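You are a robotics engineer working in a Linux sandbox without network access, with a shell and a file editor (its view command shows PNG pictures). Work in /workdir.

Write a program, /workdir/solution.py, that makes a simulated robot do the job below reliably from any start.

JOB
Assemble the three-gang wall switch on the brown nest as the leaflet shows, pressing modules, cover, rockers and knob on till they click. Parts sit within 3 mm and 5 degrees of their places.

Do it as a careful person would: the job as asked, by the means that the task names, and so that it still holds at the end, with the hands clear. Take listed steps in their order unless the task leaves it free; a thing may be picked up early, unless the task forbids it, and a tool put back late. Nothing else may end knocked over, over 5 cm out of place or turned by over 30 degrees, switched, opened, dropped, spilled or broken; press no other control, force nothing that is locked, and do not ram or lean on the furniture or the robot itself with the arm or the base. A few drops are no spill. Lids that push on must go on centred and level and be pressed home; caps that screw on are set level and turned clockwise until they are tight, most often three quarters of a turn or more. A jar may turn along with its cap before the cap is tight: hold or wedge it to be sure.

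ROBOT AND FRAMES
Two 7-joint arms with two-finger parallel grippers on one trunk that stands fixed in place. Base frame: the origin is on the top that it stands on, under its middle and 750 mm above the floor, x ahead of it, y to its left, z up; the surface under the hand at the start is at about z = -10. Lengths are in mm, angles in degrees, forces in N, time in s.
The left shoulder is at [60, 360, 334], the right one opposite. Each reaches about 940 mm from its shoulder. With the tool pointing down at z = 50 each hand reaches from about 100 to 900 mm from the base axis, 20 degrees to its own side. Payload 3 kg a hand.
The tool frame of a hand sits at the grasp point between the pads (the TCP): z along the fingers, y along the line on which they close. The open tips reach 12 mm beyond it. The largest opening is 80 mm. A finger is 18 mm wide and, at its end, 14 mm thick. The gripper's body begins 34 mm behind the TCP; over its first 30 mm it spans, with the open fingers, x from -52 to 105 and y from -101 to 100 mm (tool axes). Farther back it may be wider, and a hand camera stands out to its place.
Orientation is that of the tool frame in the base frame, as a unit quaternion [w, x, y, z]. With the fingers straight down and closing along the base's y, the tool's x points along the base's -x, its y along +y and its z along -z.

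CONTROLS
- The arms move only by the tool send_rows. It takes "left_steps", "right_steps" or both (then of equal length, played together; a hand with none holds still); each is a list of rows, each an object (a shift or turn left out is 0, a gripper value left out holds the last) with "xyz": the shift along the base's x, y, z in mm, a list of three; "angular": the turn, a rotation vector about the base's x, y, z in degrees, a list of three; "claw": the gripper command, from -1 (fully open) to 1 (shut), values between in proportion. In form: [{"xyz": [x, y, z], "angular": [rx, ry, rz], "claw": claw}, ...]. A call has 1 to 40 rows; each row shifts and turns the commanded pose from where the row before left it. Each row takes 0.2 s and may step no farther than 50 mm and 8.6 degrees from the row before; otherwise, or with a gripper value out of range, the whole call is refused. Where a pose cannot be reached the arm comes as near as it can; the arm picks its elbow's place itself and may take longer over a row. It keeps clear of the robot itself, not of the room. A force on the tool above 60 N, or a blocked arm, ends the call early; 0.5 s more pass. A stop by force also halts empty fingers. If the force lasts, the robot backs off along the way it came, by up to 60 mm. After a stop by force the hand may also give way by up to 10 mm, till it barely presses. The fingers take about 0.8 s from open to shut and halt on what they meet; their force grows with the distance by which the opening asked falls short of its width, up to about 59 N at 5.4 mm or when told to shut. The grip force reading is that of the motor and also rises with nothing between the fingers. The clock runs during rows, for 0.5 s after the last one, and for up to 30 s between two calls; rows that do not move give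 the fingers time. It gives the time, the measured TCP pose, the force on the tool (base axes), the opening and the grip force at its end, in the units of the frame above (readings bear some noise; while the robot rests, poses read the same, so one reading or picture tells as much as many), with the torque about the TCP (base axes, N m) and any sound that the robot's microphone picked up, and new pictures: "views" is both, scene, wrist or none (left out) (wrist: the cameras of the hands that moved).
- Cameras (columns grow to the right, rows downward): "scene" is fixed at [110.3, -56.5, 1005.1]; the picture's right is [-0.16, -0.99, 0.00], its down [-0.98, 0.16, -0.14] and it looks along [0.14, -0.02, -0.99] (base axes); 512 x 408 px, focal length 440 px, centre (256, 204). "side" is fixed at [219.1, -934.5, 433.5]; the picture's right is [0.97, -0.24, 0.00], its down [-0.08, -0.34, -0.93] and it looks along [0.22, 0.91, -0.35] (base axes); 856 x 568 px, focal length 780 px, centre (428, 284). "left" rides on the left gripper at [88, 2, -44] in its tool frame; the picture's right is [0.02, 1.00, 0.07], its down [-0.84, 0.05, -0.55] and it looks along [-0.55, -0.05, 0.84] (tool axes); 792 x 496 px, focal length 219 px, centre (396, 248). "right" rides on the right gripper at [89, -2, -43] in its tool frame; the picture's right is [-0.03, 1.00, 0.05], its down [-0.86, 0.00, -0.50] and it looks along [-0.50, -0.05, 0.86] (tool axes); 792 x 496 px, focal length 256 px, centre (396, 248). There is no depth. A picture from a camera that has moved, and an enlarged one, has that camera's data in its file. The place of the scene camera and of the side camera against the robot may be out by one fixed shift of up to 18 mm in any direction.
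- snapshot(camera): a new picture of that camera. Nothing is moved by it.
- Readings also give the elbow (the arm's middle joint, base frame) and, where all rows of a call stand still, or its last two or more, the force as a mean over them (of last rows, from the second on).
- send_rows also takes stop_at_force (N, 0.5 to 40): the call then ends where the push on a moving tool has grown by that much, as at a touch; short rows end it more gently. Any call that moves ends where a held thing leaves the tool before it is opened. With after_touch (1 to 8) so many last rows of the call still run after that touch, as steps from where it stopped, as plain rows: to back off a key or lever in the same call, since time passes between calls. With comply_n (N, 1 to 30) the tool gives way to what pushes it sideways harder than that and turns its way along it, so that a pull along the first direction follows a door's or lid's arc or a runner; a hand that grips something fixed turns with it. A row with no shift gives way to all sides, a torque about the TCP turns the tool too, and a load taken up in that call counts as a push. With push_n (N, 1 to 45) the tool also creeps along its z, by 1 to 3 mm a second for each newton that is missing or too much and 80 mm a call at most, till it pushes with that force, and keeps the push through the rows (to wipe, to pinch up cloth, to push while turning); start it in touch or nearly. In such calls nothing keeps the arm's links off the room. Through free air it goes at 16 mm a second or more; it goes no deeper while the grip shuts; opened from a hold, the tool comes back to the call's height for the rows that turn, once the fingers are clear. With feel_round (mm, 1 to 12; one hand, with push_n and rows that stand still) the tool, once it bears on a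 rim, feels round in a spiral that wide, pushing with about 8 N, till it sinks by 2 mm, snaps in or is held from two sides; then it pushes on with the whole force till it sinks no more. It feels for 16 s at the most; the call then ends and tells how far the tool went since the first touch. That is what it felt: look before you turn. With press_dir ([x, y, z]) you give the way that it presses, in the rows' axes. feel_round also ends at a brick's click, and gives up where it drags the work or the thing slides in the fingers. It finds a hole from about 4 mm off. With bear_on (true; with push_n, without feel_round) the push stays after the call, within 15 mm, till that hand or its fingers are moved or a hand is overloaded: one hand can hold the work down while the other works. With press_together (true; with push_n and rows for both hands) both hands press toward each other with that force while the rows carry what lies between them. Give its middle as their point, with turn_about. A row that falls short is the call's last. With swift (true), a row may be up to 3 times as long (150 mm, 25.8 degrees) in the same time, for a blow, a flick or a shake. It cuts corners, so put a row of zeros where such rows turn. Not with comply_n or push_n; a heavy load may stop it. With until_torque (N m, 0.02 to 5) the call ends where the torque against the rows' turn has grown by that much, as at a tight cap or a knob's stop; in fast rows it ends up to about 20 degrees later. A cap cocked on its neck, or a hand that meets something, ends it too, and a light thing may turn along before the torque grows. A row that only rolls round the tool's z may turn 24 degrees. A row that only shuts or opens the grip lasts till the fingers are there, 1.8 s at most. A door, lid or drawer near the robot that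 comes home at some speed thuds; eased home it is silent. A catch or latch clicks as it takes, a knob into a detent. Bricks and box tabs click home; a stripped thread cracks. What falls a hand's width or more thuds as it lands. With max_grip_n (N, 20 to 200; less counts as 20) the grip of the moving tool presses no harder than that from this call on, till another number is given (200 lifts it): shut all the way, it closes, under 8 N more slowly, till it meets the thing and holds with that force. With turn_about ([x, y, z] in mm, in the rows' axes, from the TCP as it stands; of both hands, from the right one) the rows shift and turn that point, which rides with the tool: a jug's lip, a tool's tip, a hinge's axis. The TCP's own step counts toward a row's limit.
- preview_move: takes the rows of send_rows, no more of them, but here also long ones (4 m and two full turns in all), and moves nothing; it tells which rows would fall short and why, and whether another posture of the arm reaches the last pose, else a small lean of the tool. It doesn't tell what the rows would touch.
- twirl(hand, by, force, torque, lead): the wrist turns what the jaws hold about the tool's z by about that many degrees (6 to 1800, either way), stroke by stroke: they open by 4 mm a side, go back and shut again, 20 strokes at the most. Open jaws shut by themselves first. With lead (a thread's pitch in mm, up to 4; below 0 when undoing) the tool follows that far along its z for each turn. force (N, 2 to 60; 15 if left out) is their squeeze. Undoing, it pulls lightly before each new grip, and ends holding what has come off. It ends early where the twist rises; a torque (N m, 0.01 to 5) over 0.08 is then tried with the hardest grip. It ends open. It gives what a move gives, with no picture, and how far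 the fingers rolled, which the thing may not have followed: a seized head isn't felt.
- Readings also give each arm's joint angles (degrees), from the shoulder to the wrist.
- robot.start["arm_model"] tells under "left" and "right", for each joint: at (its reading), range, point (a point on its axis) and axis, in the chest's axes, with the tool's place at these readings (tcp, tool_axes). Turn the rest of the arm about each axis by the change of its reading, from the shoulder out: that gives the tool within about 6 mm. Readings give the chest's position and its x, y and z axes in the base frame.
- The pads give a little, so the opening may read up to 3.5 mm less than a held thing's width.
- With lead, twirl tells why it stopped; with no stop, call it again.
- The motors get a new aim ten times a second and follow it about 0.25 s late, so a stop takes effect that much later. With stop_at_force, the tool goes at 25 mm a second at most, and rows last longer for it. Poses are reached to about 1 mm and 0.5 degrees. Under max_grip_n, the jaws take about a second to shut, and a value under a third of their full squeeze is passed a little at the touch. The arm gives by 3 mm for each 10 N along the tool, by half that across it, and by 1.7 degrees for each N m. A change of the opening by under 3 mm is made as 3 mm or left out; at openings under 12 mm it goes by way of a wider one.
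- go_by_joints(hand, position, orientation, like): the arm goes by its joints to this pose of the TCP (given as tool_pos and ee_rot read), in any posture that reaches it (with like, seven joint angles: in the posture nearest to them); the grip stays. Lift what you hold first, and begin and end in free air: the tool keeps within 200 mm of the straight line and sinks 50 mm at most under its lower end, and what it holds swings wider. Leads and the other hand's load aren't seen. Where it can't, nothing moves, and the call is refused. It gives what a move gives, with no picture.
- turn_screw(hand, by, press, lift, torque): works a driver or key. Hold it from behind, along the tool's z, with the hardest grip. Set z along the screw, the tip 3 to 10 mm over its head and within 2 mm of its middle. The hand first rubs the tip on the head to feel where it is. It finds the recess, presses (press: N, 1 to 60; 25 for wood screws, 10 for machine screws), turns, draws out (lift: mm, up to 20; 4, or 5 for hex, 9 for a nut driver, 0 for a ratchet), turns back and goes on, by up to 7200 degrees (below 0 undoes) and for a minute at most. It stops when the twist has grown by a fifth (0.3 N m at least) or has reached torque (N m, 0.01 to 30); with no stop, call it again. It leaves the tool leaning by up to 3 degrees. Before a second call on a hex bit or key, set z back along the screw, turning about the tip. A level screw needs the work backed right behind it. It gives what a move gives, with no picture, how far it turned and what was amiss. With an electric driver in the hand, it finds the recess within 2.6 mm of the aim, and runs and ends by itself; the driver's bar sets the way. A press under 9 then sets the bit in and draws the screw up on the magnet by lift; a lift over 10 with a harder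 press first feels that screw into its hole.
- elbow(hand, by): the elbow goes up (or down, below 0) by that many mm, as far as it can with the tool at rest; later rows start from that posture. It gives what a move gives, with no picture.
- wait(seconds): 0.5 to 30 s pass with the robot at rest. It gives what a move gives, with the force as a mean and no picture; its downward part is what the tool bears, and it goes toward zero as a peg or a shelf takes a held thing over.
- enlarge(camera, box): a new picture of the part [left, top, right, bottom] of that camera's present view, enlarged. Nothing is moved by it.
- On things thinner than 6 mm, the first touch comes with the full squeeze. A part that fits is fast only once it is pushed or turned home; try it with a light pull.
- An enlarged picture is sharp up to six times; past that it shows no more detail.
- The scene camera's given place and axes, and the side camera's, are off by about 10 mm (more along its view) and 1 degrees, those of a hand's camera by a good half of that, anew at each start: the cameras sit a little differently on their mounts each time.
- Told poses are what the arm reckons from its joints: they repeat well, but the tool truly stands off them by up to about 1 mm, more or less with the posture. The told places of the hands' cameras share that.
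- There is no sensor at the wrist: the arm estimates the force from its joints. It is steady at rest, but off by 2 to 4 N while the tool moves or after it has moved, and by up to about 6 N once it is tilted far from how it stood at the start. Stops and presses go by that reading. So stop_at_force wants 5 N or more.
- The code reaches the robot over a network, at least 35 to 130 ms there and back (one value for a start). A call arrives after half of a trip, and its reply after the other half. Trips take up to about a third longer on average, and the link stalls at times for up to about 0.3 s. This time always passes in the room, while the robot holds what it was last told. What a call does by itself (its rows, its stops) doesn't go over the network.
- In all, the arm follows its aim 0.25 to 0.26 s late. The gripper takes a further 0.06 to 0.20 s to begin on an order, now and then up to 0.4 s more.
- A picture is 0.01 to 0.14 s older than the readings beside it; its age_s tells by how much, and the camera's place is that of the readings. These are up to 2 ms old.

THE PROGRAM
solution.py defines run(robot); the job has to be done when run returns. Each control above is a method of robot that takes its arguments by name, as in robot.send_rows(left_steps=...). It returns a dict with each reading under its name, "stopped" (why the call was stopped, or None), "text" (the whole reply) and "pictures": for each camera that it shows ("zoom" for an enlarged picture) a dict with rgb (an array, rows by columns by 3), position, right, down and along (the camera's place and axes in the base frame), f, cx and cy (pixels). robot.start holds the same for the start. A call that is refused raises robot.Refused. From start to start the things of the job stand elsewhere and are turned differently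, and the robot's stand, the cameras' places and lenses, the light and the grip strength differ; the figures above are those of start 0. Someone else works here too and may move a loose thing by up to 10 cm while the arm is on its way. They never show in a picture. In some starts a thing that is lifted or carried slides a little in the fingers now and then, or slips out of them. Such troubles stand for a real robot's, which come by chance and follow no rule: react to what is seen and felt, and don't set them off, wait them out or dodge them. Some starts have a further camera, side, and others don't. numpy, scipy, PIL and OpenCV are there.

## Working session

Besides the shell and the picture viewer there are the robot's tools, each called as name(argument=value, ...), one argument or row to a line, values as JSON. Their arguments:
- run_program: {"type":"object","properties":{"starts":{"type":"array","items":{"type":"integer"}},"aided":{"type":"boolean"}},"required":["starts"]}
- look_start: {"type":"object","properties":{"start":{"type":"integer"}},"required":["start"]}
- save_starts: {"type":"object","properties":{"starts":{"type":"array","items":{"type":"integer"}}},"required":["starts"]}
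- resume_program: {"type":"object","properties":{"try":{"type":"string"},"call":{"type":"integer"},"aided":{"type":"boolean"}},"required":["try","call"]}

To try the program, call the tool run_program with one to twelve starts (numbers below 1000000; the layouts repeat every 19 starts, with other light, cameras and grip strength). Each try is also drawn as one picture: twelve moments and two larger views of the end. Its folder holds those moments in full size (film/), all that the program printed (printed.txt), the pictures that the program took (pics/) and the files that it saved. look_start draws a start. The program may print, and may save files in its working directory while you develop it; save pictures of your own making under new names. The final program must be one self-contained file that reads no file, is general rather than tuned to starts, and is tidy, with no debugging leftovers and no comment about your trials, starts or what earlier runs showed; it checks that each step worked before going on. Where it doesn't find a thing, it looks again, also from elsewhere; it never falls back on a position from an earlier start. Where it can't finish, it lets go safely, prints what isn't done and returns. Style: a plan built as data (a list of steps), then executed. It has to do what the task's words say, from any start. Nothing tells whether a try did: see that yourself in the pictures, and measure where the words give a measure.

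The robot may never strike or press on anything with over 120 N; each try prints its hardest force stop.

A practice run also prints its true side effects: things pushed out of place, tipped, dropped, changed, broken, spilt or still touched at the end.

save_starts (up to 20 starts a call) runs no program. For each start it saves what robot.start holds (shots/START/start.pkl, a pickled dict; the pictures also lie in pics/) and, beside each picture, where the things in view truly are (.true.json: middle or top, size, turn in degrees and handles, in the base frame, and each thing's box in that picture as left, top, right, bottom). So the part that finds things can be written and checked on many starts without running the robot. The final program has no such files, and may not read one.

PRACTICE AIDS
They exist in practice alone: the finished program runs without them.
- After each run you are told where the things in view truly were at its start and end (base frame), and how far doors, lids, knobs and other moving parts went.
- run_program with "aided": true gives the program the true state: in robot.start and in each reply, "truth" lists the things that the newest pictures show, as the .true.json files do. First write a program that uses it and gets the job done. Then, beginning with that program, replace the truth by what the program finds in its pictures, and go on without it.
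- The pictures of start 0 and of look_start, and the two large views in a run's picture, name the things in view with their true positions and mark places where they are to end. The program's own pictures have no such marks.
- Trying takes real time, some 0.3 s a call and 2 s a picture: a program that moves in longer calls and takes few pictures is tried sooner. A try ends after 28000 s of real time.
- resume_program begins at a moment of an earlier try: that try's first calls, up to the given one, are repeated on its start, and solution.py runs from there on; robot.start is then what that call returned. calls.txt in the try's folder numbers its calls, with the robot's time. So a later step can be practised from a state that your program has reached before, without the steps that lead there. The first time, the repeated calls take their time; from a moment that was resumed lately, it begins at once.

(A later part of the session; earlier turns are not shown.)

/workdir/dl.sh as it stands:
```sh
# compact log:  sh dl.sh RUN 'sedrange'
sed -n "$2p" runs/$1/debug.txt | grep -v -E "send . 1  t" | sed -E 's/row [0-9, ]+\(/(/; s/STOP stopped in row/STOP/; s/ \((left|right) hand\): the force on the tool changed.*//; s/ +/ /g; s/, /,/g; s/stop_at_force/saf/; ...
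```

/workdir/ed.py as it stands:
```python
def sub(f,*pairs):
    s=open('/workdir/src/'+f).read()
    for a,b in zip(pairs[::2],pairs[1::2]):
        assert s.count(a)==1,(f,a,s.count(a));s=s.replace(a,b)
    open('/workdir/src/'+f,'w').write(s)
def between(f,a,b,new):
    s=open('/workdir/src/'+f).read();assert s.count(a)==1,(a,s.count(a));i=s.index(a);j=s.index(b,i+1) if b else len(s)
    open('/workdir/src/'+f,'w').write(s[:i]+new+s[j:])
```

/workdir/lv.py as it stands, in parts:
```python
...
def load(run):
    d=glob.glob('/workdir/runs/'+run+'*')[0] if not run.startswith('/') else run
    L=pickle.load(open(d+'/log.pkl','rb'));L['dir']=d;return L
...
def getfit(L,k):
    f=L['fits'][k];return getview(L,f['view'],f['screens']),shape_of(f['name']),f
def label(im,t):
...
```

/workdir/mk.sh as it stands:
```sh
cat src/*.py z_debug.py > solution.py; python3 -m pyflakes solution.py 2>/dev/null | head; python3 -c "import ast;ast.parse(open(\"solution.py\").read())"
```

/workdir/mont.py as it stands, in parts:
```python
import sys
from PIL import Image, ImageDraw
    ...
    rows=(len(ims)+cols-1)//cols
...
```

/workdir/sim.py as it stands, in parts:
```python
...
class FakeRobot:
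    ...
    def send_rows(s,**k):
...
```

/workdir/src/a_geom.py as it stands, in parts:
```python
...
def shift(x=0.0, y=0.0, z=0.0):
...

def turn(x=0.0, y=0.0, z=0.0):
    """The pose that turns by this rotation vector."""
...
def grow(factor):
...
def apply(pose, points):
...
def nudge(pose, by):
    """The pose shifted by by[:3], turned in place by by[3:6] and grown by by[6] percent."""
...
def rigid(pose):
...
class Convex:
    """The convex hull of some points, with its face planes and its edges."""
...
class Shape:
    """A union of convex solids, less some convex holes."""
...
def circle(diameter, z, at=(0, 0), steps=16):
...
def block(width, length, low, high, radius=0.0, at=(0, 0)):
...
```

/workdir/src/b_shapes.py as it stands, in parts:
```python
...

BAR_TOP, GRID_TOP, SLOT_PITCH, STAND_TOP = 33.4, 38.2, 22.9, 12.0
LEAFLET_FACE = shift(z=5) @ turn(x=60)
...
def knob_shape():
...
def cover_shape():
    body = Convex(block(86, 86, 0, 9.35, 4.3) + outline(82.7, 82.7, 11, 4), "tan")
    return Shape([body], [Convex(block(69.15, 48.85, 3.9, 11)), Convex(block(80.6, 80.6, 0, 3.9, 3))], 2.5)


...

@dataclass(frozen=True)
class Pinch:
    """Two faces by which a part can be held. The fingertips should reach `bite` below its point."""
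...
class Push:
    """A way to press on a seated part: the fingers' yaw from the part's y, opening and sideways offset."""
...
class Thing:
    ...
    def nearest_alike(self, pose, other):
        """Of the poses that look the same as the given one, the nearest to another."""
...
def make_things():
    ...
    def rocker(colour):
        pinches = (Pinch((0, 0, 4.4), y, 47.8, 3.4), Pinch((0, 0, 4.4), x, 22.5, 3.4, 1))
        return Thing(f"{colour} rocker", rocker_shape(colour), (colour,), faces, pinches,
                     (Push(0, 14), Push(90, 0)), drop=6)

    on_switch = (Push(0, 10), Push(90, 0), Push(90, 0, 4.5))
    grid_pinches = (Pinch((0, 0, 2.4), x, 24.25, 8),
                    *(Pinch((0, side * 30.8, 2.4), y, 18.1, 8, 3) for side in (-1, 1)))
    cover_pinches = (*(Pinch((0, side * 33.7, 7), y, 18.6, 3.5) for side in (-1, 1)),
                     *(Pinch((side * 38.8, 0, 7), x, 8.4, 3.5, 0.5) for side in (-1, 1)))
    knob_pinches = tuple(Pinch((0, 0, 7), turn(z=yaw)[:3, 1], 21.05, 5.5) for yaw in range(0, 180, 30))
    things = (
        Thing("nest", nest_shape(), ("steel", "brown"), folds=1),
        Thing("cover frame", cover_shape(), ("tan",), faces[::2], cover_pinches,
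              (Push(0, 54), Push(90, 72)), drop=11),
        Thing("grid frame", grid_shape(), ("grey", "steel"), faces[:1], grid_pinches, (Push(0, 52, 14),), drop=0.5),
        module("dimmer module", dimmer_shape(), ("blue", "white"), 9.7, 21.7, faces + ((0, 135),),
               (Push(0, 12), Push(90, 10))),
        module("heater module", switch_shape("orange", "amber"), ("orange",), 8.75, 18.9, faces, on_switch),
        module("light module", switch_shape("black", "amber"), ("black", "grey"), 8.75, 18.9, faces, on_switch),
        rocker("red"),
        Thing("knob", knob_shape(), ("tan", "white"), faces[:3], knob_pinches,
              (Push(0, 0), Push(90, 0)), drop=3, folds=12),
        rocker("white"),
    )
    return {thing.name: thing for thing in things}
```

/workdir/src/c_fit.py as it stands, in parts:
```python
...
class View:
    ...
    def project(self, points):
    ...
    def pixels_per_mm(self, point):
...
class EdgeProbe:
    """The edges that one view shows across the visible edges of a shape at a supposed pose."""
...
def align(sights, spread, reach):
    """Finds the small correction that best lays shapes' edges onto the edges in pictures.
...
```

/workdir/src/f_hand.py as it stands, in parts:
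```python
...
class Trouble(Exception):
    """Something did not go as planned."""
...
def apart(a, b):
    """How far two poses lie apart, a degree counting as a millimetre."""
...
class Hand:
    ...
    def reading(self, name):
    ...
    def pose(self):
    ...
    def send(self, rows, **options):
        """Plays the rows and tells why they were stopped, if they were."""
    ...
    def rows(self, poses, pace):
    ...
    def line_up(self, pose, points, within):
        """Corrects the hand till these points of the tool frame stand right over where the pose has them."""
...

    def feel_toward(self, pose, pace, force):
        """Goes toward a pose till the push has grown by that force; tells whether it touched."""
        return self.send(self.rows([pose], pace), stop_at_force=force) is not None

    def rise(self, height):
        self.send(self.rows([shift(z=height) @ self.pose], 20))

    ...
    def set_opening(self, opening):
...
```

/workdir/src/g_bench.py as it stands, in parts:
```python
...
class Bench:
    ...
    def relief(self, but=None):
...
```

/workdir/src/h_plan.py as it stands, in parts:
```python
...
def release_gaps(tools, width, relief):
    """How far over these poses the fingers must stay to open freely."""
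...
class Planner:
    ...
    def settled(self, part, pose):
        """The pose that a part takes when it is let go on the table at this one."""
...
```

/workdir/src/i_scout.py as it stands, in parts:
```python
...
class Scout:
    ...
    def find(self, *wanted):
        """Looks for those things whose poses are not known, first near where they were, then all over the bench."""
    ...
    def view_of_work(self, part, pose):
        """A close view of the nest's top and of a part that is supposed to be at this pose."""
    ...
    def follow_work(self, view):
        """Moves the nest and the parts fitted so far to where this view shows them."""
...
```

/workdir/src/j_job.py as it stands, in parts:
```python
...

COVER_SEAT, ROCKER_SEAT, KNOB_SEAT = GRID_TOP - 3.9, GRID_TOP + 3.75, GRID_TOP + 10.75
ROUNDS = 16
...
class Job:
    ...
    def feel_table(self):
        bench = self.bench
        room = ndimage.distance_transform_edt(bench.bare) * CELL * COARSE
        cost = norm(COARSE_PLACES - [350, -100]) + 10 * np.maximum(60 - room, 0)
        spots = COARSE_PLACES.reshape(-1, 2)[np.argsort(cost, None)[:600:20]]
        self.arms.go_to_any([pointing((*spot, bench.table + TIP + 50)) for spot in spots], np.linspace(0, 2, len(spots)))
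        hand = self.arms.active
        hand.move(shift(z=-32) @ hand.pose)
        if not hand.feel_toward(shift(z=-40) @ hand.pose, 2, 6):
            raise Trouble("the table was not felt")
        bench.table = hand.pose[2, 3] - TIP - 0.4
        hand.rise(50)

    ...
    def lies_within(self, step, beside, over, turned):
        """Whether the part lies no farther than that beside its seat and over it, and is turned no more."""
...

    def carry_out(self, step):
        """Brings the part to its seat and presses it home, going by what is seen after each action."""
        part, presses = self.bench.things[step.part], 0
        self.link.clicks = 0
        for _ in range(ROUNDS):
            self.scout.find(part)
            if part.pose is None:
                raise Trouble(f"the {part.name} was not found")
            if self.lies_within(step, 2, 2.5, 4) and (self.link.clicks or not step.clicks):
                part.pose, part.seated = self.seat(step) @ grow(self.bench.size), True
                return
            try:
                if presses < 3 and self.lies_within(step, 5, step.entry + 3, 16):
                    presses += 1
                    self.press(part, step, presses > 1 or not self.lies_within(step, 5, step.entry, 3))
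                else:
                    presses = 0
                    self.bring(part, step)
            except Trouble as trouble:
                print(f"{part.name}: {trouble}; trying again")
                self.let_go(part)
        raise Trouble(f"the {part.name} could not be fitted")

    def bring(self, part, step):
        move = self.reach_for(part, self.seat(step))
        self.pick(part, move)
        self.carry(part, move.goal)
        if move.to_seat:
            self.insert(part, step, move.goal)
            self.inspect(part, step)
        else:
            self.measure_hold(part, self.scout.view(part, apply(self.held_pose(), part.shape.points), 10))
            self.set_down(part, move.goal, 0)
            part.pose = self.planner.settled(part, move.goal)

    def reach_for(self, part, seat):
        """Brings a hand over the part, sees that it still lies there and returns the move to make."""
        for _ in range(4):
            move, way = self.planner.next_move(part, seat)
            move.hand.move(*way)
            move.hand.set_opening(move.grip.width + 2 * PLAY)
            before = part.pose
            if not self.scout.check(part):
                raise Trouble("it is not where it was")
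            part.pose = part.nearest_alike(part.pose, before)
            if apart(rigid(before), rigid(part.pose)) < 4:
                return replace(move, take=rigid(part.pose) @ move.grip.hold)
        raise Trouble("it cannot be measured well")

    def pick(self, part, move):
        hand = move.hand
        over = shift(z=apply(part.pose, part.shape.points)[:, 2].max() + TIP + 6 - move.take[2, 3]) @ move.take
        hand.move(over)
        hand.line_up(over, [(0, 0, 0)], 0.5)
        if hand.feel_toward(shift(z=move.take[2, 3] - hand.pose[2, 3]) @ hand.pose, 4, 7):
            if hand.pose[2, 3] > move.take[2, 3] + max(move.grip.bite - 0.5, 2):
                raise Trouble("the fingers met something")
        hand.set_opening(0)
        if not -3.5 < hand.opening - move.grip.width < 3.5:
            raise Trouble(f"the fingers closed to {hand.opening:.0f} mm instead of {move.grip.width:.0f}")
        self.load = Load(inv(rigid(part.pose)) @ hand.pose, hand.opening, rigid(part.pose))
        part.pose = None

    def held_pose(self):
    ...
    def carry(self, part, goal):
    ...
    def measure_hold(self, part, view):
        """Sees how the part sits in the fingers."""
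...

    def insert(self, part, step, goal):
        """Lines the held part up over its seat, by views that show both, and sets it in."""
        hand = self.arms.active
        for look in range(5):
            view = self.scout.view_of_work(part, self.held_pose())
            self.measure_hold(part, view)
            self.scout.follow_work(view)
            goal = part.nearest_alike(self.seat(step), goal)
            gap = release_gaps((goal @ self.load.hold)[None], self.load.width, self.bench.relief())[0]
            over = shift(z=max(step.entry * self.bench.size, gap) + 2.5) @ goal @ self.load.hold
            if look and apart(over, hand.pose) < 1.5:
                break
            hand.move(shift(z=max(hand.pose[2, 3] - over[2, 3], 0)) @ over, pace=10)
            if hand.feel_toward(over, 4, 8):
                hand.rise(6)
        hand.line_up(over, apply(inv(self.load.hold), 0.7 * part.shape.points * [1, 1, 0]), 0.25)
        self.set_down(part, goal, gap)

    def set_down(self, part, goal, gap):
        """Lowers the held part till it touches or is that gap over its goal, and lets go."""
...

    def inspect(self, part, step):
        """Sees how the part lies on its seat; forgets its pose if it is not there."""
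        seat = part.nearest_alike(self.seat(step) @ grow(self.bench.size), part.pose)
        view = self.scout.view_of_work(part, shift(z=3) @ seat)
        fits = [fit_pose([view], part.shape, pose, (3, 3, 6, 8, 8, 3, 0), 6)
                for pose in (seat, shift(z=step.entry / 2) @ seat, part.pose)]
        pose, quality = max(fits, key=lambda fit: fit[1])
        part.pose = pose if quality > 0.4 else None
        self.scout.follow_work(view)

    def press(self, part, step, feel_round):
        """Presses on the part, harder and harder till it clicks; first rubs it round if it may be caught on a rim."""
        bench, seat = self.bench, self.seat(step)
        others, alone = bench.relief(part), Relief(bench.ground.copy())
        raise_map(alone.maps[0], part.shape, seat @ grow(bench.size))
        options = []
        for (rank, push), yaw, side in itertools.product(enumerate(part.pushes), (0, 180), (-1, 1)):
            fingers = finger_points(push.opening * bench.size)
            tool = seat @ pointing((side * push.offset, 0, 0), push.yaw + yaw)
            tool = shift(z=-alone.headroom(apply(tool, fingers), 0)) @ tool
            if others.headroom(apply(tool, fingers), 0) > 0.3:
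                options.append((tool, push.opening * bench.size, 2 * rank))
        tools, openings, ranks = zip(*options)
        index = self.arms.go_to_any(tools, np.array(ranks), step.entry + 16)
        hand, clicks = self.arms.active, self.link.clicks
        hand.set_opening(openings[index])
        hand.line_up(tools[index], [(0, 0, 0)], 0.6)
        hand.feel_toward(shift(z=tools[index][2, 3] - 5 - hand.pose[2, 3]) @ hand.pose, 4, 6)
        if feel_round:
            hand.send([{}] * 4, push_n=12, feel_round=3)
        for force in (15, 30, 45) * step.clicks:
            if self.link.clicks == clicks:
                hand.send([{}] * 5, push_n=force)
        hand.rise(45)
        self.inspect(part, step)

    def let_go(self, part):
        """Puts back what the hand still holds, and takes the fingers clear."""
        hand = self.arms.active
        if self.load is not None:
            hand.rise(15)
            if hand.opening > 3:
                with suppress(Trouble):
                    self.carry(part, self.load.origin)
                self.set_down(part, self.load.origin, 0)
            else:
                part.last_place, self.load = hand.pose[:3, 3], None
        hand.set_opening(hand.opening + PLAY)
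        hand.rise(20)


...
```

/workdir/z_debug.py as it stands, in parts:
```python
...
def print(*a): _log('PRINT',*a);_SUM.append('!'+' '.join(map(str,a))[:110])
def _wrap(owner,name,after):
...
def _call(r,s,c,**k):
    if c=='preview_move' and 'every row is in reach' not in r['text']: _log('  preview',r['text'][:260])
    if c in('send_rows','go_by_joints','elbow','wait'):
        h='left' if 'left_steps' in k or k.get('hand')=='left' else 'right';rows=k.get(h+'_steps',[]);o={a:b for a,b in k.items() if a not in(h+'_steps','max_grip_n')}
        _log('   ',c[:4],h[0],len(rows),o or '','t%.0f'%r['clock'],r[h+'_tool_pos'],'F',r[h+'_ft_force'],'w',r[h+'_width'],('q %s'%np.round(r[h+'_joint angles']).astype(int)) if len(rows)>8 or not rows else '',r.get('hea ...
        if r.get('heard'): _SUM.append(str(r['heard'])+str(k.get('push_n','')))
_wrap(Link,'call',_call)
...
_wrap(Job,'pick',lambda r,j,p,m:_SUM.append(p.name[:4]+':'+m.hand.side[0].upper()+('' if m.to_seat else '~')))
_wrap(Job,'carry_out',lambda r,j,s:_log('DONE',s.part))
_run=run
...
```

resume_program(
  try="018_start7",
  call=114,
  aided=true,
)

```text
start 7: the program ran to its end; ended at 150 s after 2 calls; force stops 0; side effects: ms dimmer is still touched; picture: runs/021_start7/film.png
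truly, at the start (base frame, mm): grid frame middle [284.0, 61.0, 13.0], turned -96.0 degrees; light switch module middle [420.0, -28.0, 9.0], turned 10.0 degrees; dimmer module middle [331.0, -298.0, 9.0], turned -157.0 degrees; heater switch module middle [220.0, -386.0, 9.0], turned -112.0 degrees; cover frame middle [416.0, 76.0, 4.0], turned -65.0 degrees; white rocker middle [238.0, -259.0, 3.0], turned -86.0 degrees; red rocker middle [296.0, -445.0, 3.0], turned 115.0 degrees; dimmer knob middle [151.0, -204.0, 5.0], turned 14.0 degrees; boxed wall switch middle [564.0, -558.0, 91.0], turned -145.0 degrees; boxed wall switch middle [565.0, -560.0, 54.0], turned -148.0 degrees; switch leaflet middle [615.0, -137.0, 140.0], turned -94.0 degrees; boxed wall switch middle [566.0, -561.0, 17.0], turned -151.0 degrees
truly, at the end (base frame, mm): grid frame middle [326.0, -114.0, 34.0], turned -96.0 degrees; light switch module middle [420.0, -28.0, 9.0], turned 10.0 degrees; dimmer module middle [325.0, -114.0, 37.0], turned 84.0 degrees; heater switch module middle [220.0, -386.0, 9.0], turned -112.0 degrees; cover frame middle [416.0, 76.0, 4.0], turned -65.0 degrees; white rocker middle [238.0, -259.0, 3.0], turned -86.0 degrees; dimmer knob middle [151.0, -204.0, 5.0], turned 14.0 degrees; switch leaflet middle [615.0, -137.0, 140.0], turned -94.0 degrees
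4  148.6 [324.5, -117.2, 61.6] [1.8, -1.6, 16.8]  
4  150.1 [324.3, -117.3, 57.9] [2.5, -1.3, 10.4] snap
```

```bash
cd /workdir && for r in 018_start2 018_start3 018_start7; do sh dl.sh $r '/MOVE cover/,/DONE cover/' 125 | grep -v -E "check|preview" | sed -E 's/ q \[.*//' | awk 'NR==1||NR>7' ; done
```

```text
 245 MOVE cover frame right seat cost 2.1 w18 take [378.3 124. 7.7] yaw9 tilt0 put [337.3 5.5 42.6] yaw-268 tilt0 13
 254 fit#134 v60 cover frame q0.81 [ 0.1 0.2 0.2 0. -0. 0. 0. ]
 254 fit#135 v60 light q0.53 [ 0. -0.3 -0.3 0. 0. -0.3 0. ]
 255 r 2 t274 [336.4,5.8,65.5] F [-1.4,2.1,-0.1] w 17.0 
 256 r 3 saf: 8 t276 [338.1,5.3,55.7] F [0.4,0.8,0.1] w 17.0 
 257 fit#136 v61 cover frame q0.82 [-0. 0. 0. -0. -0. 0. 0.]
 257 fit#137 v61 light q0.59 [0.5 0.3 0. 0. 0. 0.2 0. ]
 260 r 2 saf: 9 t280 [338.4,6.4,53.2] F [-0.6,1.5,0.2] w 17.0 
 261 r 2 t281 [338.4,6.5,53.2] F [-1.2,1.6,0.0] w 23.0 
 261 r 2 t282 [337.8,6.0,82.9] F [-0.9,0.8,-0.2] w 23.0 
 262 fit#138 v62 cover frame q0.78 [-0. 0.3 5.3 -0.4 9. 0.3 0. ]
 262 fit#139 v62 cover frame q0.78 [-0. 0.3 0.3 -0.4 8.9 0.3 0. ]
 262 fit#140 v62 cover frame q0.78 [-0.5 -0.2 -4.9 -0.6 8.9 0.2 0. ]
 262 fit#141 v62 light q0.55 [-0.5 0.3 -0.3 0. 0. 0. 0. ]
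 263 r 5 t284 [304.5,4.8,75.7] F [-1.4,0.8,-0.1] w 23.0 
 263 r 2 t286 [304.5,4.8,75.7] F [-1.2,0.6,-0.1] w 52.0 
 265 r 8 saf: 6 t287 [304.8,4.3,59.0] F [-1.4,0.5,1.6] w 52.0 STOP stopped in
 296 r 4 push_n: 12,feel_round: 3 t305 [301.7,4.5,59.0] F [1.0,-1.8,9.5] w 51.9 
 299 r 5 push_n: 15 t306 [301.5,5.2,58.9] F [0.0,-0.9,15.8] w 51.9 
 301 r 5 push_n: 30 t308 [301.6,5.5,58.5] F [-0.8,-5.0,30.3] w 52.0 
 304 r 5 push_n: 45 t309 [301.7,6.0,58.3] F [-2.7,-5.6,45.4] w 52.1 
 305 r 3 t310 [300.5,3.7,87.9] F [-0.6,0.0,0.2] w 52.0 
 306 fit#142 v63 cover frame q0.80 [-1.2 0.5 0.9 -0.3 0. 0.2 0. ]
 306 fit#143 v63 cover frame q0.80 [-1.2 0.5 -4.1 -0.3 0. 0.2 0. ]
 306 fit#144 v63 cover frame q0.80 [-1.6 0.5 -4.8 0.2 -8.9 -0. 0. ]
 306 fit#145 v63 light q0.67 [-1. 0.5 -0.1 0. 0. 0.2 0. ]
 307 r 4 t312 [304.3,5.5,75.7] F [-0.4,0.7,1.2] w 52.0 
 309 r 8 saf: 6 t315 [304.0,5.3,50.1] F [-1.8,0.8,0.2] w 52.0 snap STOP stopped in
 335 r 4 push_n: 12,feel_round: 3 t333 [300.8,5.1,49.6] F [0.4,-0.8,7.1] w 51.9 
 337 r 3 t334 [299.7,5.0,92.5] F [-0.9,-1.1,0.0] w 52.0 
 337 fit#146 v64 cover frame q0.79 [ 0.1 -0.1 0.1 -0.3 0.1 -0.1 0. ]
 337 fit#147 v64 cover frame q0.79 [ 0.1 -0.1 -4.9 -0.3 0.1 -0.1 0. ]
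 338 fit#148 v64 cover frame q0.79 [ 0.3 -0.1 -0.9 0. 0. -0.2 0. ]
 338 fit#149 v64 light q0.61 [ 0.1 -0.5 0.9 0. 0. -0.1 0. ]
 338 DONE cover frame
 315 MOVE cover frame left seat cost 2.9 w17 take [207.2 96.5 11.6] yaw64 tilt24 put [379. 13.7 42.4] yaw-269 tilt24 22
 326 fit#305 v95 cover frame q0.81 [-0.2 0.1 -0.2 -0. -0.2 -0.1 0. ]
 326 fit#306 v95 light q0.63 [ 0.9 -2.6 -0.1 0. 0. 0.1 0. ]
 327 l 2 t373 [379.5,10.2,64.5] F [0.5,0.4,-1.5] w 16.4 
 328 l 3 saf: 8 t374 [380.3,11.0,56.0] F [1.3,2.5,0.5] w 16.4 
 328 fit#307 v96 cover frame q0.81 [ 0. -0. -0. 0. 0. 0. 0.]
 328 fit#308 v96 light q0.63 [-0.2 0. 0. 0. 0. -0.1 0. ]
 336 l 2 saf: 9 t384 [379.8,11.1,52.7] F [1.2,0.3,-0.7] w 16.4 
 338 l 2 t385 [379.8,11.1,52.7] F [1.1,0.4,-0.8] w 22.4 
 339 l 2 t386 [379.5,10.6,82.2] F [1.1,1.5,-0.4] w 22.4 
 339 fit#309 v97 cover frame q0.84 [ 2.3 -0.2 5.1 -0.3 9.3 0.5 0. ]
 339 fit#310 v97 cover frame q0.84 [ 2.3 -0.2 0.1 -0.3 9.3 0.5 0. ]
 339 fit#311 v97 cover frame q0.84 [ 2.2 -0.3 -5.1 -0.4 9.5 0.1 0. ]
 339 fit#312 v97 light q0.61 [ 0.3 -0.1 0.1 0. 0. 0.1 0. ]
 342 l 26 t392 [349.3,8.9,73.3] F [1.2,-0.2,-0.2] w 22.4
 343 l 2 t393 [349.3,8.8,73.3] F [1.2,-0.2,-0.2] w 50.2 
 346 l 8 saf: 6 t397 [349.0,8.9,55.1] F [1.5,0.2,0.7] w 50.2 STOP stopped in
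 374 l 4 push_n: 12,feel_round: 3 t414 [345.7,9.4,55.1] F [1.3,-1.6,6.9] w 50.2 
 376 l 5 push_n: 15 t415 [345.8,9.7,54.9] F [0.8,0.7,14.3] w 50.2 
 379 l 5 push_n: 30 t417 [346.3,9.5,54.4] F [-1.3,4.3,29.4] w 50.2 
 381 l 5 push_n: 45 t419 [346.6,9.1,54.1] F [-4.4,7.8,43.6] w 50.2 
 383 l 3 t420 [344.6,10.7,82.6] F [1.5,0.7,-2.8] w 50.2 
 383 fit#313 v98 cover frame q0.79 [-1.5 1.3 0.5 0.2 -0.1 0.1 0. ]
 383 fit#314 v98 cover frame q0.79 [-1.5 1.3 -4.5 0.2 -0.1 0.1 0. ]
 383 fit#315 v98 cover frame q0.79 [-3.6 1.4 -4.4 0.5 -9.4 -0.4 0. ]
 384 fit#316 v98 light q0.61 [-1.3 1.2 -0.7 0. 0. 0.2 0. ]
 384 l 4 t422 [348.0,11.0,72.6] F [-0.3,1.1,-0.4] w 50.2 
 386 l 8 saf: 6 t424 [348.1,10.5,46.7] F [0.0,1.1,-1.4] w 50.2 snap STOP stopped in
 413 l 4 push_n: 12,feel_round: 3 t441 [348.0,11.2,46.0] F [3.1,1.2,5.5] w 49.8 
 415 l 3 t442 [346.9,12.5,88.5] F [0.1,-0.6,-2.7] w 50.2 
 415 fit#317 v99 cover frame q0.81 [-0.6 0.3 -0.1 0.2 -0.1 -0.5 0. ]
 415 fit#318 v99 cover frame q0.81 [-0.6 0.3 -5.1 0.2 -0.1 -0.5 0. ]
 415 fit#319 v99 cover frame q0.81 [-0.3 0.2 -1.3 0. 0. -0.4 0. ]
 415 fit#320 v99 light q0.69 [-0.4 0.2 -0. 0. 0. -0.4 0. ]
 415 DONE cover frame
 267 MOVE cover frame left seat cost 2.1 w18 take [385.6 62.9 14.5] yaw-66 tilt0 put [ 294. -110.7 48.7] yaw-96 tilt0 9
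 277 fit#146 v56 cover frame q0.83 [-0.4 0.2 0. -0.1 -0. -0.2 0. ]
 277 fit#147 v56 light q0.48 [-0.1 -0.3 0. 0. 0. -0.3 0. ]
 278 l 2 t322 [294.0,-111.1,70.5] F [-0.7,0.3,1.1] w 16.9 
 279 l 3 saf: 8 t323 [294.3,-110.1,61.9] F [-0.8,-0.8,2.1] w 16.9 
 280 fit#148 v57 cover frame q0.84 [-0. 0. 0. -0. 0. -0. 0.]
 280 fit#149 v57 light q0.54 [ 0. -0.2 -0.1 0. 0. -0. 0. ]
 282 l 2 saf: 9 t326 [293.6,-110.9,59.7] F [-0.3,0.0,2.2] w 16.9 
 282 l 2 t327 [293.6,-110.9,59.7] F [-0.3,0.0,2.2] w 22.9 
 283 l 2 t328 [293.9,-110.6,89.8] F [1.1,0.7,0.8] w 22.9 
 284 fit#150 v58 cover frame q0.80 [-0. 0.3 1. 0.2 -0. -0. 0. ]
 284 fit#151 v58 cover frame q0.80 [-0. 0.3 -4. 0.2 -0. -0. 0. ]
 284 fit#152 v58 cover frame q0.42 [ 0. 3.9 -2.5 -0.9 0.1 -0.1 0. ]
 284 fit#153 v58 light q0.56 [0. 0.1 0.1 0. 0. 0.2 0. ]
 285 l 5 t330 [326.3,-114.4,81.8] F [-1.4,0.3,1.2] w 22.9 
 285 l 2 t332 [326.3,-114.4,81.7] F [-1.3,0.2,1.2] w 51.9 
 287 l 8 saf: 6 t334 [326.8,-114.0,56.8] F [0.4,-0.5,1.6] w 51.9 STOP stopped in
 290 l 5 push_n: 15 t336 [327.1,-114.8,56.7] F [0.2,1.0,15.3] w 51.9 
 292 l 5 push_n: 30 t337 [327.5,-114.9,56.6] F [-2.4,6.5,30.7] w 51.9 
 295 l 5 push_n: 45 t339 [327.3,-114.6,55.2] F [-5.0,11.8,44.2] w 51.9 snap 
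 297 l 3 t340 [325.9,-114.0,83.7] F [-0.5,-0.6,0.0] w 51.9 
 297 fit#154 v59 cover frame q0.83 [-0.4 -0. -0.3 0.2 -0.1 -0.2 0. ]
 297 fit#155 v59 cover frame q0.83 [-0.4 -0. -5.3 0.2 -0.1 -0.2 0. ]
 297 fit#156 v59 cover frame q0.83 [-0.3 -0.2 -1.3 -0. -0. 0. 0. ]
 298 fit#157 v59 light q0.59 [-0.2 0.3 0.2 0. 0. 0. 0. ]
 298 DONE cover frame
```

```bash
cd /workdir && cat > solution.py <<'E'
import numpy as np
def run(robot):
    def S(rows,**k):
        r=robot.send_rows(right_steps=rows,**k);print(len(rows),k or '',round(r['clock'],1),r['right_tool_pos'],r['right_ft_force'],r.get('heard') or '',(r['stopped'] or '')[30:100]);return r
    S([{'xyz':[-30.5,3.5,0]}]*2+[{}]+[{'xyz':[0,0,-12]}]*4+[{}])
    for i in range(7):
        r=S([{'xyz':[0.4,-0.04,0]}]*4)
        if r.get('heard') or r['stopped'] or r['right_ft_force'][0]<-30: break
E
```

```text
(no output)
```

resume_program(
  try="018_start7",
  call=111,
  aided=true,
)

```text
start 7: the program ran to its end; ended at 138 s after 8 calls; force stops 0; side effects: ms grid is still touched; picture: runs/022_start7/film.png
truly, at the start (base frame, mm): grid frame middle [284.0, 61.0, 13.0], turned -96.0 degrees; light switch module middle [420.0, -28.0, 9.0], turned 10.0 degrees; dimmer module middle [331.0, -298.0, 9.0], turned -157.0 degrees; heater switch module middle [220.0, -386.0, 9.0], turned -112.0 degrees; cover frame middle [416.0, 76.0, 4.0], turned -65.0 degrees; white rocker middle [238.0, -259.0, 3.0], turned -86.0 degrees; red rocker middle [296.0, -445.0, 3.0], turned 115.0 degrees; dimmer knob middle [151.0, -204.0, 5.0], turned 14.0 degrees; boxed wall switch middle [564.0, -558.0, 91.0], turned -145.0 degrees; boxed wall switch middle [565.0, -560.0, 54.0], turned -148.0 degrees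; switch leaflet middle [615.0, -137.0, 140.0], turned -94.0 degrees; boxed wall switch middle [566.0, -561.0, 17.0], turned -151.0 degrees
truly, at the end (base frame, mm): grid frame middle [326.0, -115.0, 34.0], turned -96.0 degrees; light switch module middle [420.0, -28.0, 9.0], turned 10.0 degrees; dimmer module middle [328.0, -115.0, 46.0], turned 84.0 degrees; heater switch module middle [220.0, -386.0, 9.0], turned -112.0 degrees; cover frame middle [416.0, 76.0, 4.0], turned -65.0 degrees; white rocker middle [238.0, -259.0, 3.0], turned -86.0 degrees; dimmer knob middle [151.0, -204.0, 5.0], turned 14.0 degrees; switch leaflet middle [615.0, -137.0, 140.0], turned -94.0 degrees
8  128.1 [264.5, -108.4, 43.5] [-2.4, 0.6, 0.6]  
4  129.7 [265.6, -108.5, 43.4] [-2.5, 0.6, 0.5]  
4  131.1 [267.9, -107.9, 43.2] [-2.0, 0.9, 0.5]  
4  132.5 [268.7, -107.9, 43.4] [-2.3, 1.0, 0.7]  
4  134.0 [269.1, -108.0, 43.4] [-7.6, 1.9, 2.2]  
4  135.4 [269.5, -108.3, 43.4] [-10.7, 2.3, 3.2]  
4  136.8 [269.7, -108.5, 43.5] [-13.4, 2.8, 4.0]  
4  138.2 [269.8, -108.5, 42.6] [-18.1, 3.6, 1.1]
```

```bash
cd /workdir && for r in 018_start2 018_start3 018_start7; do grep -E "knob" runs/$r/debug.txt | grep -E "fit#" | sed -E 's/ +/ /g' | cut -c1-110 | tail -11; grep SIZE runs/$r/debug.txt; done; grep -n "def fit_params" -A22 dev.py
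```

```text
 50 judge recognise knob v30 0.60 fit#43 q0.67 [201.8 -91.8 -6.8] yaw0.3 tilt0.0 d [ 0.3 -0.4 0.3]
 389 judge check knob v75 0.77 fit#180 q0.82 [203.3 -91.9 -6.8] yaw0.3 tilt0.2 d [ 1.5 -0.1 -0. ]
 389 judge check knob v75 0.78 fit#182 q0.83 [203.3 -91.9 -6.9] yaw2.6 tilt0.5 d [-0. -0. -0.]
 396 fit#183 v76 knob q0.61 [-0.2 0.1 0.2 0.1 0.4 -0. 0. ]
 398 fit#185 v77 knob q0.62 [-0.1 -0.1 0.1 -0.1 -0. -0. 0. ]
 406 fit#187 v78 knob q0.79 [-0.3 0.4 1.2 0.6 -0.1 0.3 0. ]
 406 fit#188 v78 knob q0.79 [-0.3 0.4 -3.3 0.6 -0.1 0.3 0. ]
 406 fit#189 v78 knob q0.79 [-0.2 0.4 0.4 0.6 -0.2 0.3 0. ]
 419 fit#191 v79 knob q0.73 [ 0.3 0.2 -0.4 0.8 0.1 0.1 0. ]
 419 fit#192 v79 knob q0.73 [ 0.3 0.3 -4.8 0.8 0.1 0.1 0. ]
 419 fit#193 v79 knob q0.73 [ 0.4 -0. -1.4 0.2 0.1 0.1 0. ]
  59 SIZE 0.9680948064725933
 474 fit#354 v111 knob q0.44 [ 0.6 0.3 -0.5 -1.5 6.5 0. 0. ]
 476 fit#356 v112 knob q0.41 [-2.5 0.1 1.8 -1.4 -5. 0.1 0. ]
 479 fit#358 v113 knob q0.45 [ 2.3 -0.2 -2. 0.5 4.8 -0. 0. ]
 482 fit#360 v114 knob q0.38 [-2.3 0.2 1.7 -0.3 -4.7 0.1 0. ]
 485 fit#362 v115 knob q0.45 [ 2.2 -0.1 -1.9 0.7 4.7 -0. 0. ]
 494 fit#364 v116 knob q0.78 [ 0.2 0. 1.2 0.7 -0.3 0.5 0. ]
 494 fit#365 v116 knob q0.78 [ 0.2 0.1 -3.2 0.8 -0.3 0.5 0. ]
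 494 fit#366 v116 knob q0.78 [-0.1 0. -7.9 1.1 -0.5 0.4 0. ]
 508 fit#368 v117 knob q0.74 [ 0.1 0.3 0. 0.8 -0.1 -0.1 0. ]
 508 fit#369 v117 knob q0.74 [ 0.1 0.4 -4.4 0.8 -0.1 -0.1 0. ]
 508 fit#370 v117 knob q0.74 [ 0.1 0. -1. 0.1 0.2 -0.1 0. ]
 116 SIZE 0.9215388769175878
 51 judge recognise knob v26 0.68 fit#57 q0.76 [ 148.8 -203.4 -0.8] yaw23.8 tilt0.0 d [-0. 0.1 0.3]
 362 judge check knob v70 0.78 fit#188 q0.81 [ 150.6 -203.8 -0.7] yaw23.3 tilt0.3 d [ 1.8 -0.4 0.1]
 369 fit#191 v71 knob q0.51 [-0.7 0.1 0.7 -0. 1.5 0. 0. ]
 372 fit#193 v72 knob q0.48 [-0.1 -0. 0. -0.1 -0.1 0. 0. ]
 380 fit#195 v73 knob q0.77 [ 0.8 0.6 0.7 0.9 -0.1 -0.3 0. ]
 380 fit#196 v73 knob q0.77 [ 0.8 0.6 -3.8 0.9 -0.1 -0.2 0. ]
 380 fit#197 v73 knob q0.77 [ 0.4 0.8 0.6 0.8 0.1 -0.3 0. ]
 385 fit#199 v74 knob q0.70 [-0.4 0.2 0.2 0.7 -0.1 0.1 0. ]
 385 fit#200 v74 knob q0.70 [-0.4 0.3 -4.3 0.7 -0.1 0.2 0. ]
 385 fit#201 v74 knob q0.70 [-0.6 -0.1 -0.7 -0.1 0. 0.2 0. ]
  54 SIZE 0.9592664049883489
35:def fit_params(make,par,free,groups,widths=(0.8,0.5,0.35,0.25,0.2,0.15),prior=1.5):
36-    """groups: dict(sights=[(view,pose_at)],value,spread). joint GN over shape parameters"""
37-    par=dict(par);p0=dict(par)
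38-    for width in widths:
39-        shape=make(**par);ids=sample_ids(shape);P0=pts_of(shape,ids)
40-        D=[(pts_of(make(**{**par,k:par[k]+.01}),ids)-P0) for k in free]
41-        n=len(free)+sum(len(g['spread']) for g in groups);H=np.zeros((n,n));b=np.zeros(n);o=len(free);Q=[]
42-        for i,k in enumerate(free): H[i,i]+=1/prior**2;b[i]+=(p0[k]-par[k])/prior**2
43-        for g in groups:
44-            sp=np.maximum(np.array(g['spread'],float),1e-4);m=len(sp);g['o']=o
45-            for view,pose_at in g['sights']:
46-                T=pose_at(g['value']);pr=EdgeProbe(view,shape,T,3*width,0.12)
47-                if not len(pr.points): continue
48-                J=np.zeros((len(pr.points),n))
49-                for i in range(m): J[:,o+i]=100*pr.moves(pose_at(g['value']+.01*np.eye(m)[i]))
50-                base=pr.points
51-                for i in range(len(free)):
52-                    pr.points=base+D[i][pr.index];J[:,i]=100*pr.moves(T)
53-                pl,su=pr.nearest(np.zeros(len(base)),width);w=pr.weight*su/(4*width**2)
54-                H+=(J.T*w)@J;b+=(J.T*w)@pl;Q.append(pr.weight@su/pr.weight.sum())
55-            for i in range(m): H[o+i,o+i]+=1/sp[i]**2;b[o+i]-=g['value'][i]/sp[i]**2
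56-            o+=m
57-        x=np.linalg.solve(H,b)
```

```bash
cd /workdir && cat > t1.py <<'E'
from lv import *
ims=[]
for r,ks in(('018_start3',(354,355,367)),('018_start7',(188,193)),('018_start2',(185,))):
    L=load(r)
    for k in ks:
        V,sh,f=getfit(L,k)
        if f['name']!='knob': V,sh,f=getfit(L,k-1)
        c=V.project(apply(f['pose'],sh.middle));s=V.pixels_per_mm(apply(f['pose'],sh.middle))*17
        z=220/s
        M=np.array([[z,0,220-z*c[0]],[0,z,220-z*c[1]]]);im=cv2.warpAffine(V.rgb,M,(440,440),flags=cv2.INTER_CUBIC)
        pr=EdgeProbe(V,sh,f['pose'],1,.12)
        for p in pr.pixels: cv2.circle(im,tuple((M@[*p,1]).round().astype(int).tolist()),1,(255,0,0),-1)
        ims.append(label(im,'%s %d'%(r[-1],k)))
cv2.imwrite('v/l.png',np.vstack([np.hstack(ims[:3]),np.hstack(ims[3:])])[...,::-1])
E
python3 t1.py
```

```text
(no output)
```

View /workdir/v/l.png

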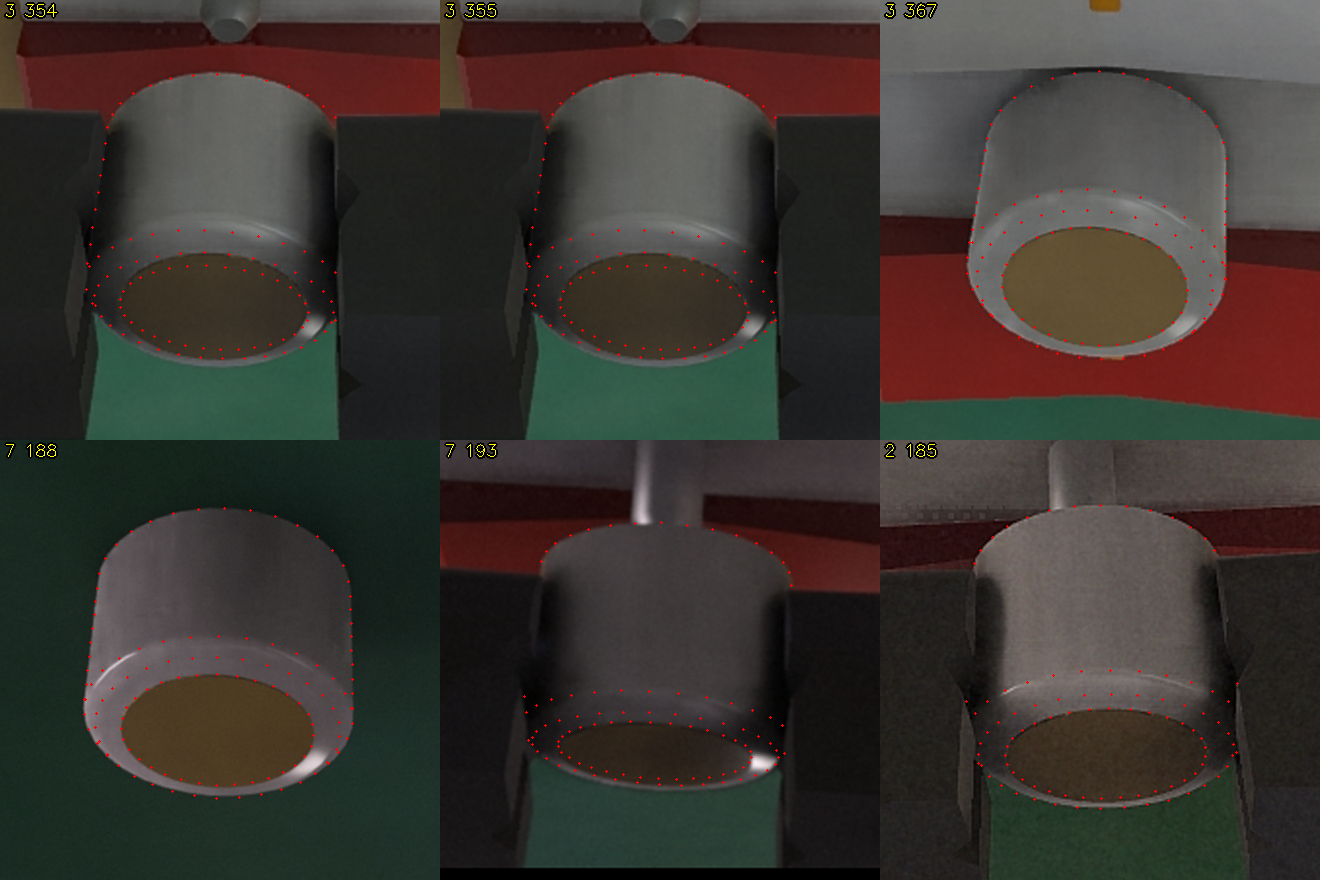

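```bash
cd /workdir && cat > e1.py <<'E'
from ed import *
between('b_shapes.py','def knob_shape','def cover_shape','''def knob_shape():
    rings = [(21.1, 0)] + [(18.1 + 3 * np.cos(a), 12.5 + 1.5 * np.sin(a)) for a in np.linspace(0, np.pi / 2, 5)]
    body = Convex([point for diameter, z in rings for point in circle(diameter, z, steps=24)], "white")
    return Shape([body, Convex(rod(15.1, 13, 14.05, steps=24), "tan")], [Convex(rod(6.4, 0, 9))])


''')
E
python3 e1.py; cat > t1.py <<'E'
from lv import *
for r,ks in(('018_start3',(354,356,358,360,362)),('018_start7',(191,193)),('018_start2',(183,185))):
    L=load(r)
    for k in ks:
        V,sh,f=getfit(L,k);T=V.tool;held=inv(T)@f['start']
        c,q=align([(V,sh,lambda by:T@nudge(np.eye(4),by)@held)],(7,1.5,7,4,12,2,0),9)
        P=nudge(np.eye(4),c)@held
        print(r,k,'q%.2f'%q,P[:3,3].round(2),np.degrees(rigid(P)[:2,2]).round(1),'start',held[:3,3].round(1),np.degrees(rigid(held)[:2,2]).round(1))
E
python3 t1.py
```

```text
018_start3 354 q0.66 [-0.47 -0.03 14.06] [-2.7 -0. ] start [ 0.2 -0.1 13. ] [-0.3 -0. ]
018_start3 356 q0.62 [-0.74 -0.09 13.73] [-2.8 -1. ] start [ 1.9  0.3 12.2] [-6.7 -1.5]
018_start3 358 q0.63 [-0.72 -0.21 14.15] [-2.8 -0.8] start [-1.4  0.6 14.5] [-1.8 -2.9]
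018_start3 360 q0.61 [-0.4  -0.22 14.12] [-2.8 -1.3] start [ 2.   0.2 12.7] [-6.4 -2.5]
018_start3 362 q0.64 [-0.95 -0.4  14.04] [-2.6 -0.7] start [-1.5  0.4 14.3] [-1.9 -2.7]
018_start7 191 q0.69 [ 1.86  0.09 14.7 ] [-13.3  -0.6] start [ 2.1 -0.1 14.1] [-12.1  -0.1]
018_start7 193 q0.65 [ 2.1   0.09 14.7 ] [-13.2  -0.4] start [ 2.3 -0.  14.7] [-13.6  -0.1]
018_start2 183 q0.85 [ 0.27 -0.18 13.5 ] [-0.4  0.1] start [ 0.3 -0.3 13.4] [-0.2  0.2]
018_start2 185 q0.80 [-0.11 -0.05 13.77] [-0.4  0.1] start [-0.1 -0.1 13.8] [-0.6  0.1]
```

```bash
cd /workdir && cat > e1.py <<'E'
from ed import *
sub('b_shapes.py','''    cover_pinches = (*(Pinch((0, side * 33.7, 7), y, 18.6, 3.5) for side in (-1, 1)),
                     *(Pinch((side * 38.8, 0, 7), x, 8.4, 3.5, 0.5) for side in (-1, 1)))''','''    cover_pinches = (*(Pinch((0, side * 33.7, 8), y, 18.6, 2) for side in (-1, 1)),
                     *(Pinch((side * 38.8, 0, 8), x, 8.4, 2, 0.5) for side in (-1, 1)))''',
'(Push(0, 12), Push(90, 10))','(Push(0, 15), Push(90, 11))')
sub('f_hand.py','''    def rise(self, height):''','''    def push_down(self, force, floor):
        """Goes down slowly, yielding sideways, till something clicks or the push or the height is reached."""
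        clicks, at_rest, push = self.link.clicks, self.reading("ft_force"), np.zeros(3)
        while self.link.clicks == clicks and push[2] < force and self.pose[2, 3] > floor:
            if self.send([{"xyz": [*(0.015 * push[:2] * (push[2] > 8)).tolist(), -0.4]}] * 4):
                return
            push = self.reading("ft_force") - at_rest

    def rise(self, height):''')
between('j_job.py','COVER_SEAT, ROCKER_SEAT','@dataclass\nclass Load','''COVER_SEAT, ROCKER_SEAT, KNOB_SEAT = GRID_TOP - 3.9, GRID_TOP + 5, GRID_TOP + 10.75
ROUNDS, PRESSES, FULL_PUSH = 16, 2, 49


@dataclass(frozen=True)
class Step:
    part: str
    slot: int       # -1 is left, 1 is right
    height: float   # of the part's seat over the nest's foot
    entry: float    # how far over its seat the part begins to engage
    slant: float = 5.0      # how far it may lean and still go home under a push
    hooks: bool = False     # whether it goes on with one edge first
    clicks: bool = True


def make_plan(modules, caps):
    """The leaflet's steps, given the modules and the parts on them from left to right."""
    return [Step("grid frame", 0, BAR_TOP, 5, clicks=False),
            *(Step(modules[slot + 1], slot, GRID_TOP, 18.2, slant=16) for slot in (0, 1, -1)),
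            Step("cover frame", 0, COVER_SEAT, 10, hooks=True),
            *(Step(name, caps.index(name) - 1, ROCKER_SEAT, 5) for name in ("red rocker", "white rocker")),
            Step("knob", caps.index("knob") - 1, KNOB_SEAT, 9, slant=10)]


''')
between('j_job.py','    def carry_out','    def reach_for','''    def carry_out(self, step):
        """Brings the part to its seat and presses it home, going by what is seen and heard after each action."""
        part, presses = self.bench.things[step.part], 0
        self.link.clicks = 0
        for _ in range(ROUNDS):
            self.scout.find(part)
            if part.pose is None:
                raise Trouble(f"the {part.name} was not found")
            silent = step.clicks and not self.link.clicks
            if self.lies_within(step, 2, 2.5, 4) and (not silent or presses == PRESSES):
                part.pose, part.seated = self.seat(step) @ grow(self.bench.size), True
                if silent:
                    print(f"The {part.name} sits in its place, but no click was heard.")
                return
            try:
                if presses < PRESSES and self.lies_within(step, 5, step.entry + 1, step.slant):
                    presses += 1
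                    self.press(part, step)
                else:
                    presses = 0
                    self.bring(part, step)
            except Trouble as trouble:
                print(f"{part.name}: {trouble}; trying again")
                self.let_go(part)
        raise Trouble(f"the {part.name} could not be fitted")

    def bring(self, part, step):
        move = self.reach_for(part, self.seat(step))
        self.pick(part, move)
        self.carry(part, move.goal)
        if move.to_seat:
            self.insert(part, step)
            self.release(part)
            self.inspect(part, step)
        else:
            self.measure_hold(part, self.scout.view(part, apply(self.held_pose(), part.shape.points), 10))
            self.lower(move.goal)
            self.release(part)
            part.pose = self.planner.settled(part, part.pose)

''')
between('j_job.py','    def insert','    def inspect','''    def aim(self, part, step):
        """Lines the held part up over its seat, by views that show both.

        Returns the seat and how far over it the part must be let go for the fingers to stay clear.
        """
        hand = self.arms.active
        for look in range(5):
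            view = self.scout.view_of_work(part, self.held_pose())
            self.measure_hold(part, view)
            self.scout.follow_work(view)
            seat = part.nearest_alike(self.seat(step), self.held_pose())
            gap = release_gaps((seat @ self.load.hold)[None], self.load.width, self.bench.relief())[0]
            over = shift(z=max(step.entry * self.bench.size, gap) + 2.5) @ seat @ self.load.hold
            if look and apart(over, hand.pose) < 1.5:
                break
            hand.move(shift(z=max(hand.pose[2, 3] - over[2, 3], 0)) @ over, pace=10)
            if hand.feel_toward([over], 4, 8):
                hand.rise(6)
        hand.line_up(over, apply(inv(self.load.hold), 0.7 * part.shape.points * [1, 1, 0]), 0.25)
        return seat, gap

    def insert(self, part, step):
        for _ in range(4):
            seat, gap = self.aim(part, step)
            if step.hooks:
                self.hook_on(shift(z=step.entry * self.bench.size) @ seat)
            if self.lower(shift(z=gap - step.hooks) @ seat):
                return
            self.arms.active.rise(10)
        raise Trouble("it does not go in")

    def hook_on(self, level):
        """Dips the held frame's far edge behind the modules and draws it against them, so the near edge clears them."""
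        hold = self.load.hold
        far = -np.copysign(1, hold[1, 3])
        dipped = shift(y=-far * WINDOW / 2) @ turn(x=-far * 4) @ shift(y=far * WINDOW / 2)
        stages = (shift(0, 1.5 * far, 2.5), shift(y=1.5 * far) @ dipped, shift(y=-1.8 * far) @ dipped,
                  shift(0, -1.5 * far, -2))
        self.arms.active.feel_toward([level @ stage @ hold for stage in stages], 0.8, 14)

    def lower(self, goal):
        """Lowers the held part straight to the height of a goal; tells whether it got there."""
        hand, height = self.arms.active, (goal @ self.load.hold)[2, 3]
        hand.feel_toward([shift(z=height - hand.pose[2, 3]) @ hand.pose], 2, 9)
        return hand.pose[2, 3] < height + 2.5

    def release(self, part):
        hand = self.arms.active
        part.pose = self.held_pose()
        hand.set_opening(self.load.width + 2 * PLAY)
        part.last_place, self.load = part.middle, None
        hand.rise(30)

''')
sub('j_job.py','''    def press(self, part, step, feel_round):
        """Presses on the part, harder and harder till it clicks; first rubs it round if it may be caught on a rim."""''','''    def press(self, part, step):
        """Presses on the part with the fingertips, harder and harder till it clicks."""''',
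'''        hand, clicks = self.arms.active, self.link.clicks
        hand.set_opening(openings[index])
        hand.line_up(tools[index], [(0, 0, 0)], 0.6)
        hand.feel_toward(shift(z=tools[index][2, 3] - 5 - hand.pose[2, 3]) @ hand.pose, 4, 6)
        if feel_round:
            hand.send([{}] * 4, push_n=12, feel_round=3)
        for force in (15, 30, 45) * step.clicks:
            if self.link.clicks == clicks:
                hand.send([{}] * 5, push_n=force)
''','''        hand, tool = self.arms.active, tools[index]
        hand.set_opening(openings[index])
        hand.feel_toward([shift(z=part.pose[2, 3] - seat[2, 3] + 6) @ tool], 4, 6)
        hand.line_up(tool, [(0, 0, 0)], 0.6)
        hand.push_down(FULL_PUSH if step.clicks else 10, tool[2, 3] - 4)
''',
'hand.feel_toward(shift(z=-40) @ hand.pose, 2, 6)','hand.feel_toward([shift(z=-40) @ hand.pose], 2, 6)',
'hand.feel_toward(shift(z=move.take[2, 3] - hand.pose[2, 3]) @ hand.pose, 4, 7)','hand.feel_toward([shift(z=move.take[2, 3] - hand.pose[2, 3]) @ hand.pose], 4, 7)',
'''                self.set_down(part, self.load.origin, 0)
''','''                self.lower(self.load.origin)
                self.release(part)
''')
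sub('f_hand.py','''    def feel_toward(self, pose, pace, force):
        """Goes toward a pose till the push has grown by that force; tells whether it touched."""
        return self.send(self.rows([pose], pace), stop_at_force=force) is not None''','''    def feel_toward(self, poses, pace, force):
        """Goes through the poses till the push has grown by that force; tells whether it touched."""
        return self.send(self.rows(poses, pace), stop_at_force=force) is not None''')
sub('b_shapes.py','BAR_TOP, GRID_TOP, SLOT_PITCH, STAND_TOP = 33.4, 38.2, 22.9, 12.0','BAR_TOP, GRID_TOP, SLOT_PITCH, STAND_TOP, WINDOW = 33.4, 38.2, 22.9, 12.0, 48.85','block(69.15, 48.85, 3.9, 11)','block(69.15, WINDOW, 3.9, 11)')
E
python3 e1.py
python3 - <<'E'
s=open('/workdir/z_debug.py').read()
s=s.replace("""        if r.get('heard'): _SUM.append(str(r['heard'])+str(k.get('push_n','')))""","""        if r.get('heard'): _SUM.append(str(r['heard'])+'%.0f'%max(_PF[-4:]))
        _PF.append(r[h+'_ft_force'][2])""").replace("_SUM=[]","_SUM=[];_PF=[0]")
s=s.replace("_wrap(Job,'carry_out'","_wrap(Hand,'push_down',lambda r,h,*a:h.link.clicks or _SUM.append('NOCLICK'))\n_wrap(Job,'lower',lambda r,*a:r or _SUM.append('BLOCKED'))\n_wrap(Job,'carry_out'")
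open('/workdir/z_debug.py','w').write(s)
E
sh mk.sh
```

```text
(no output)
```

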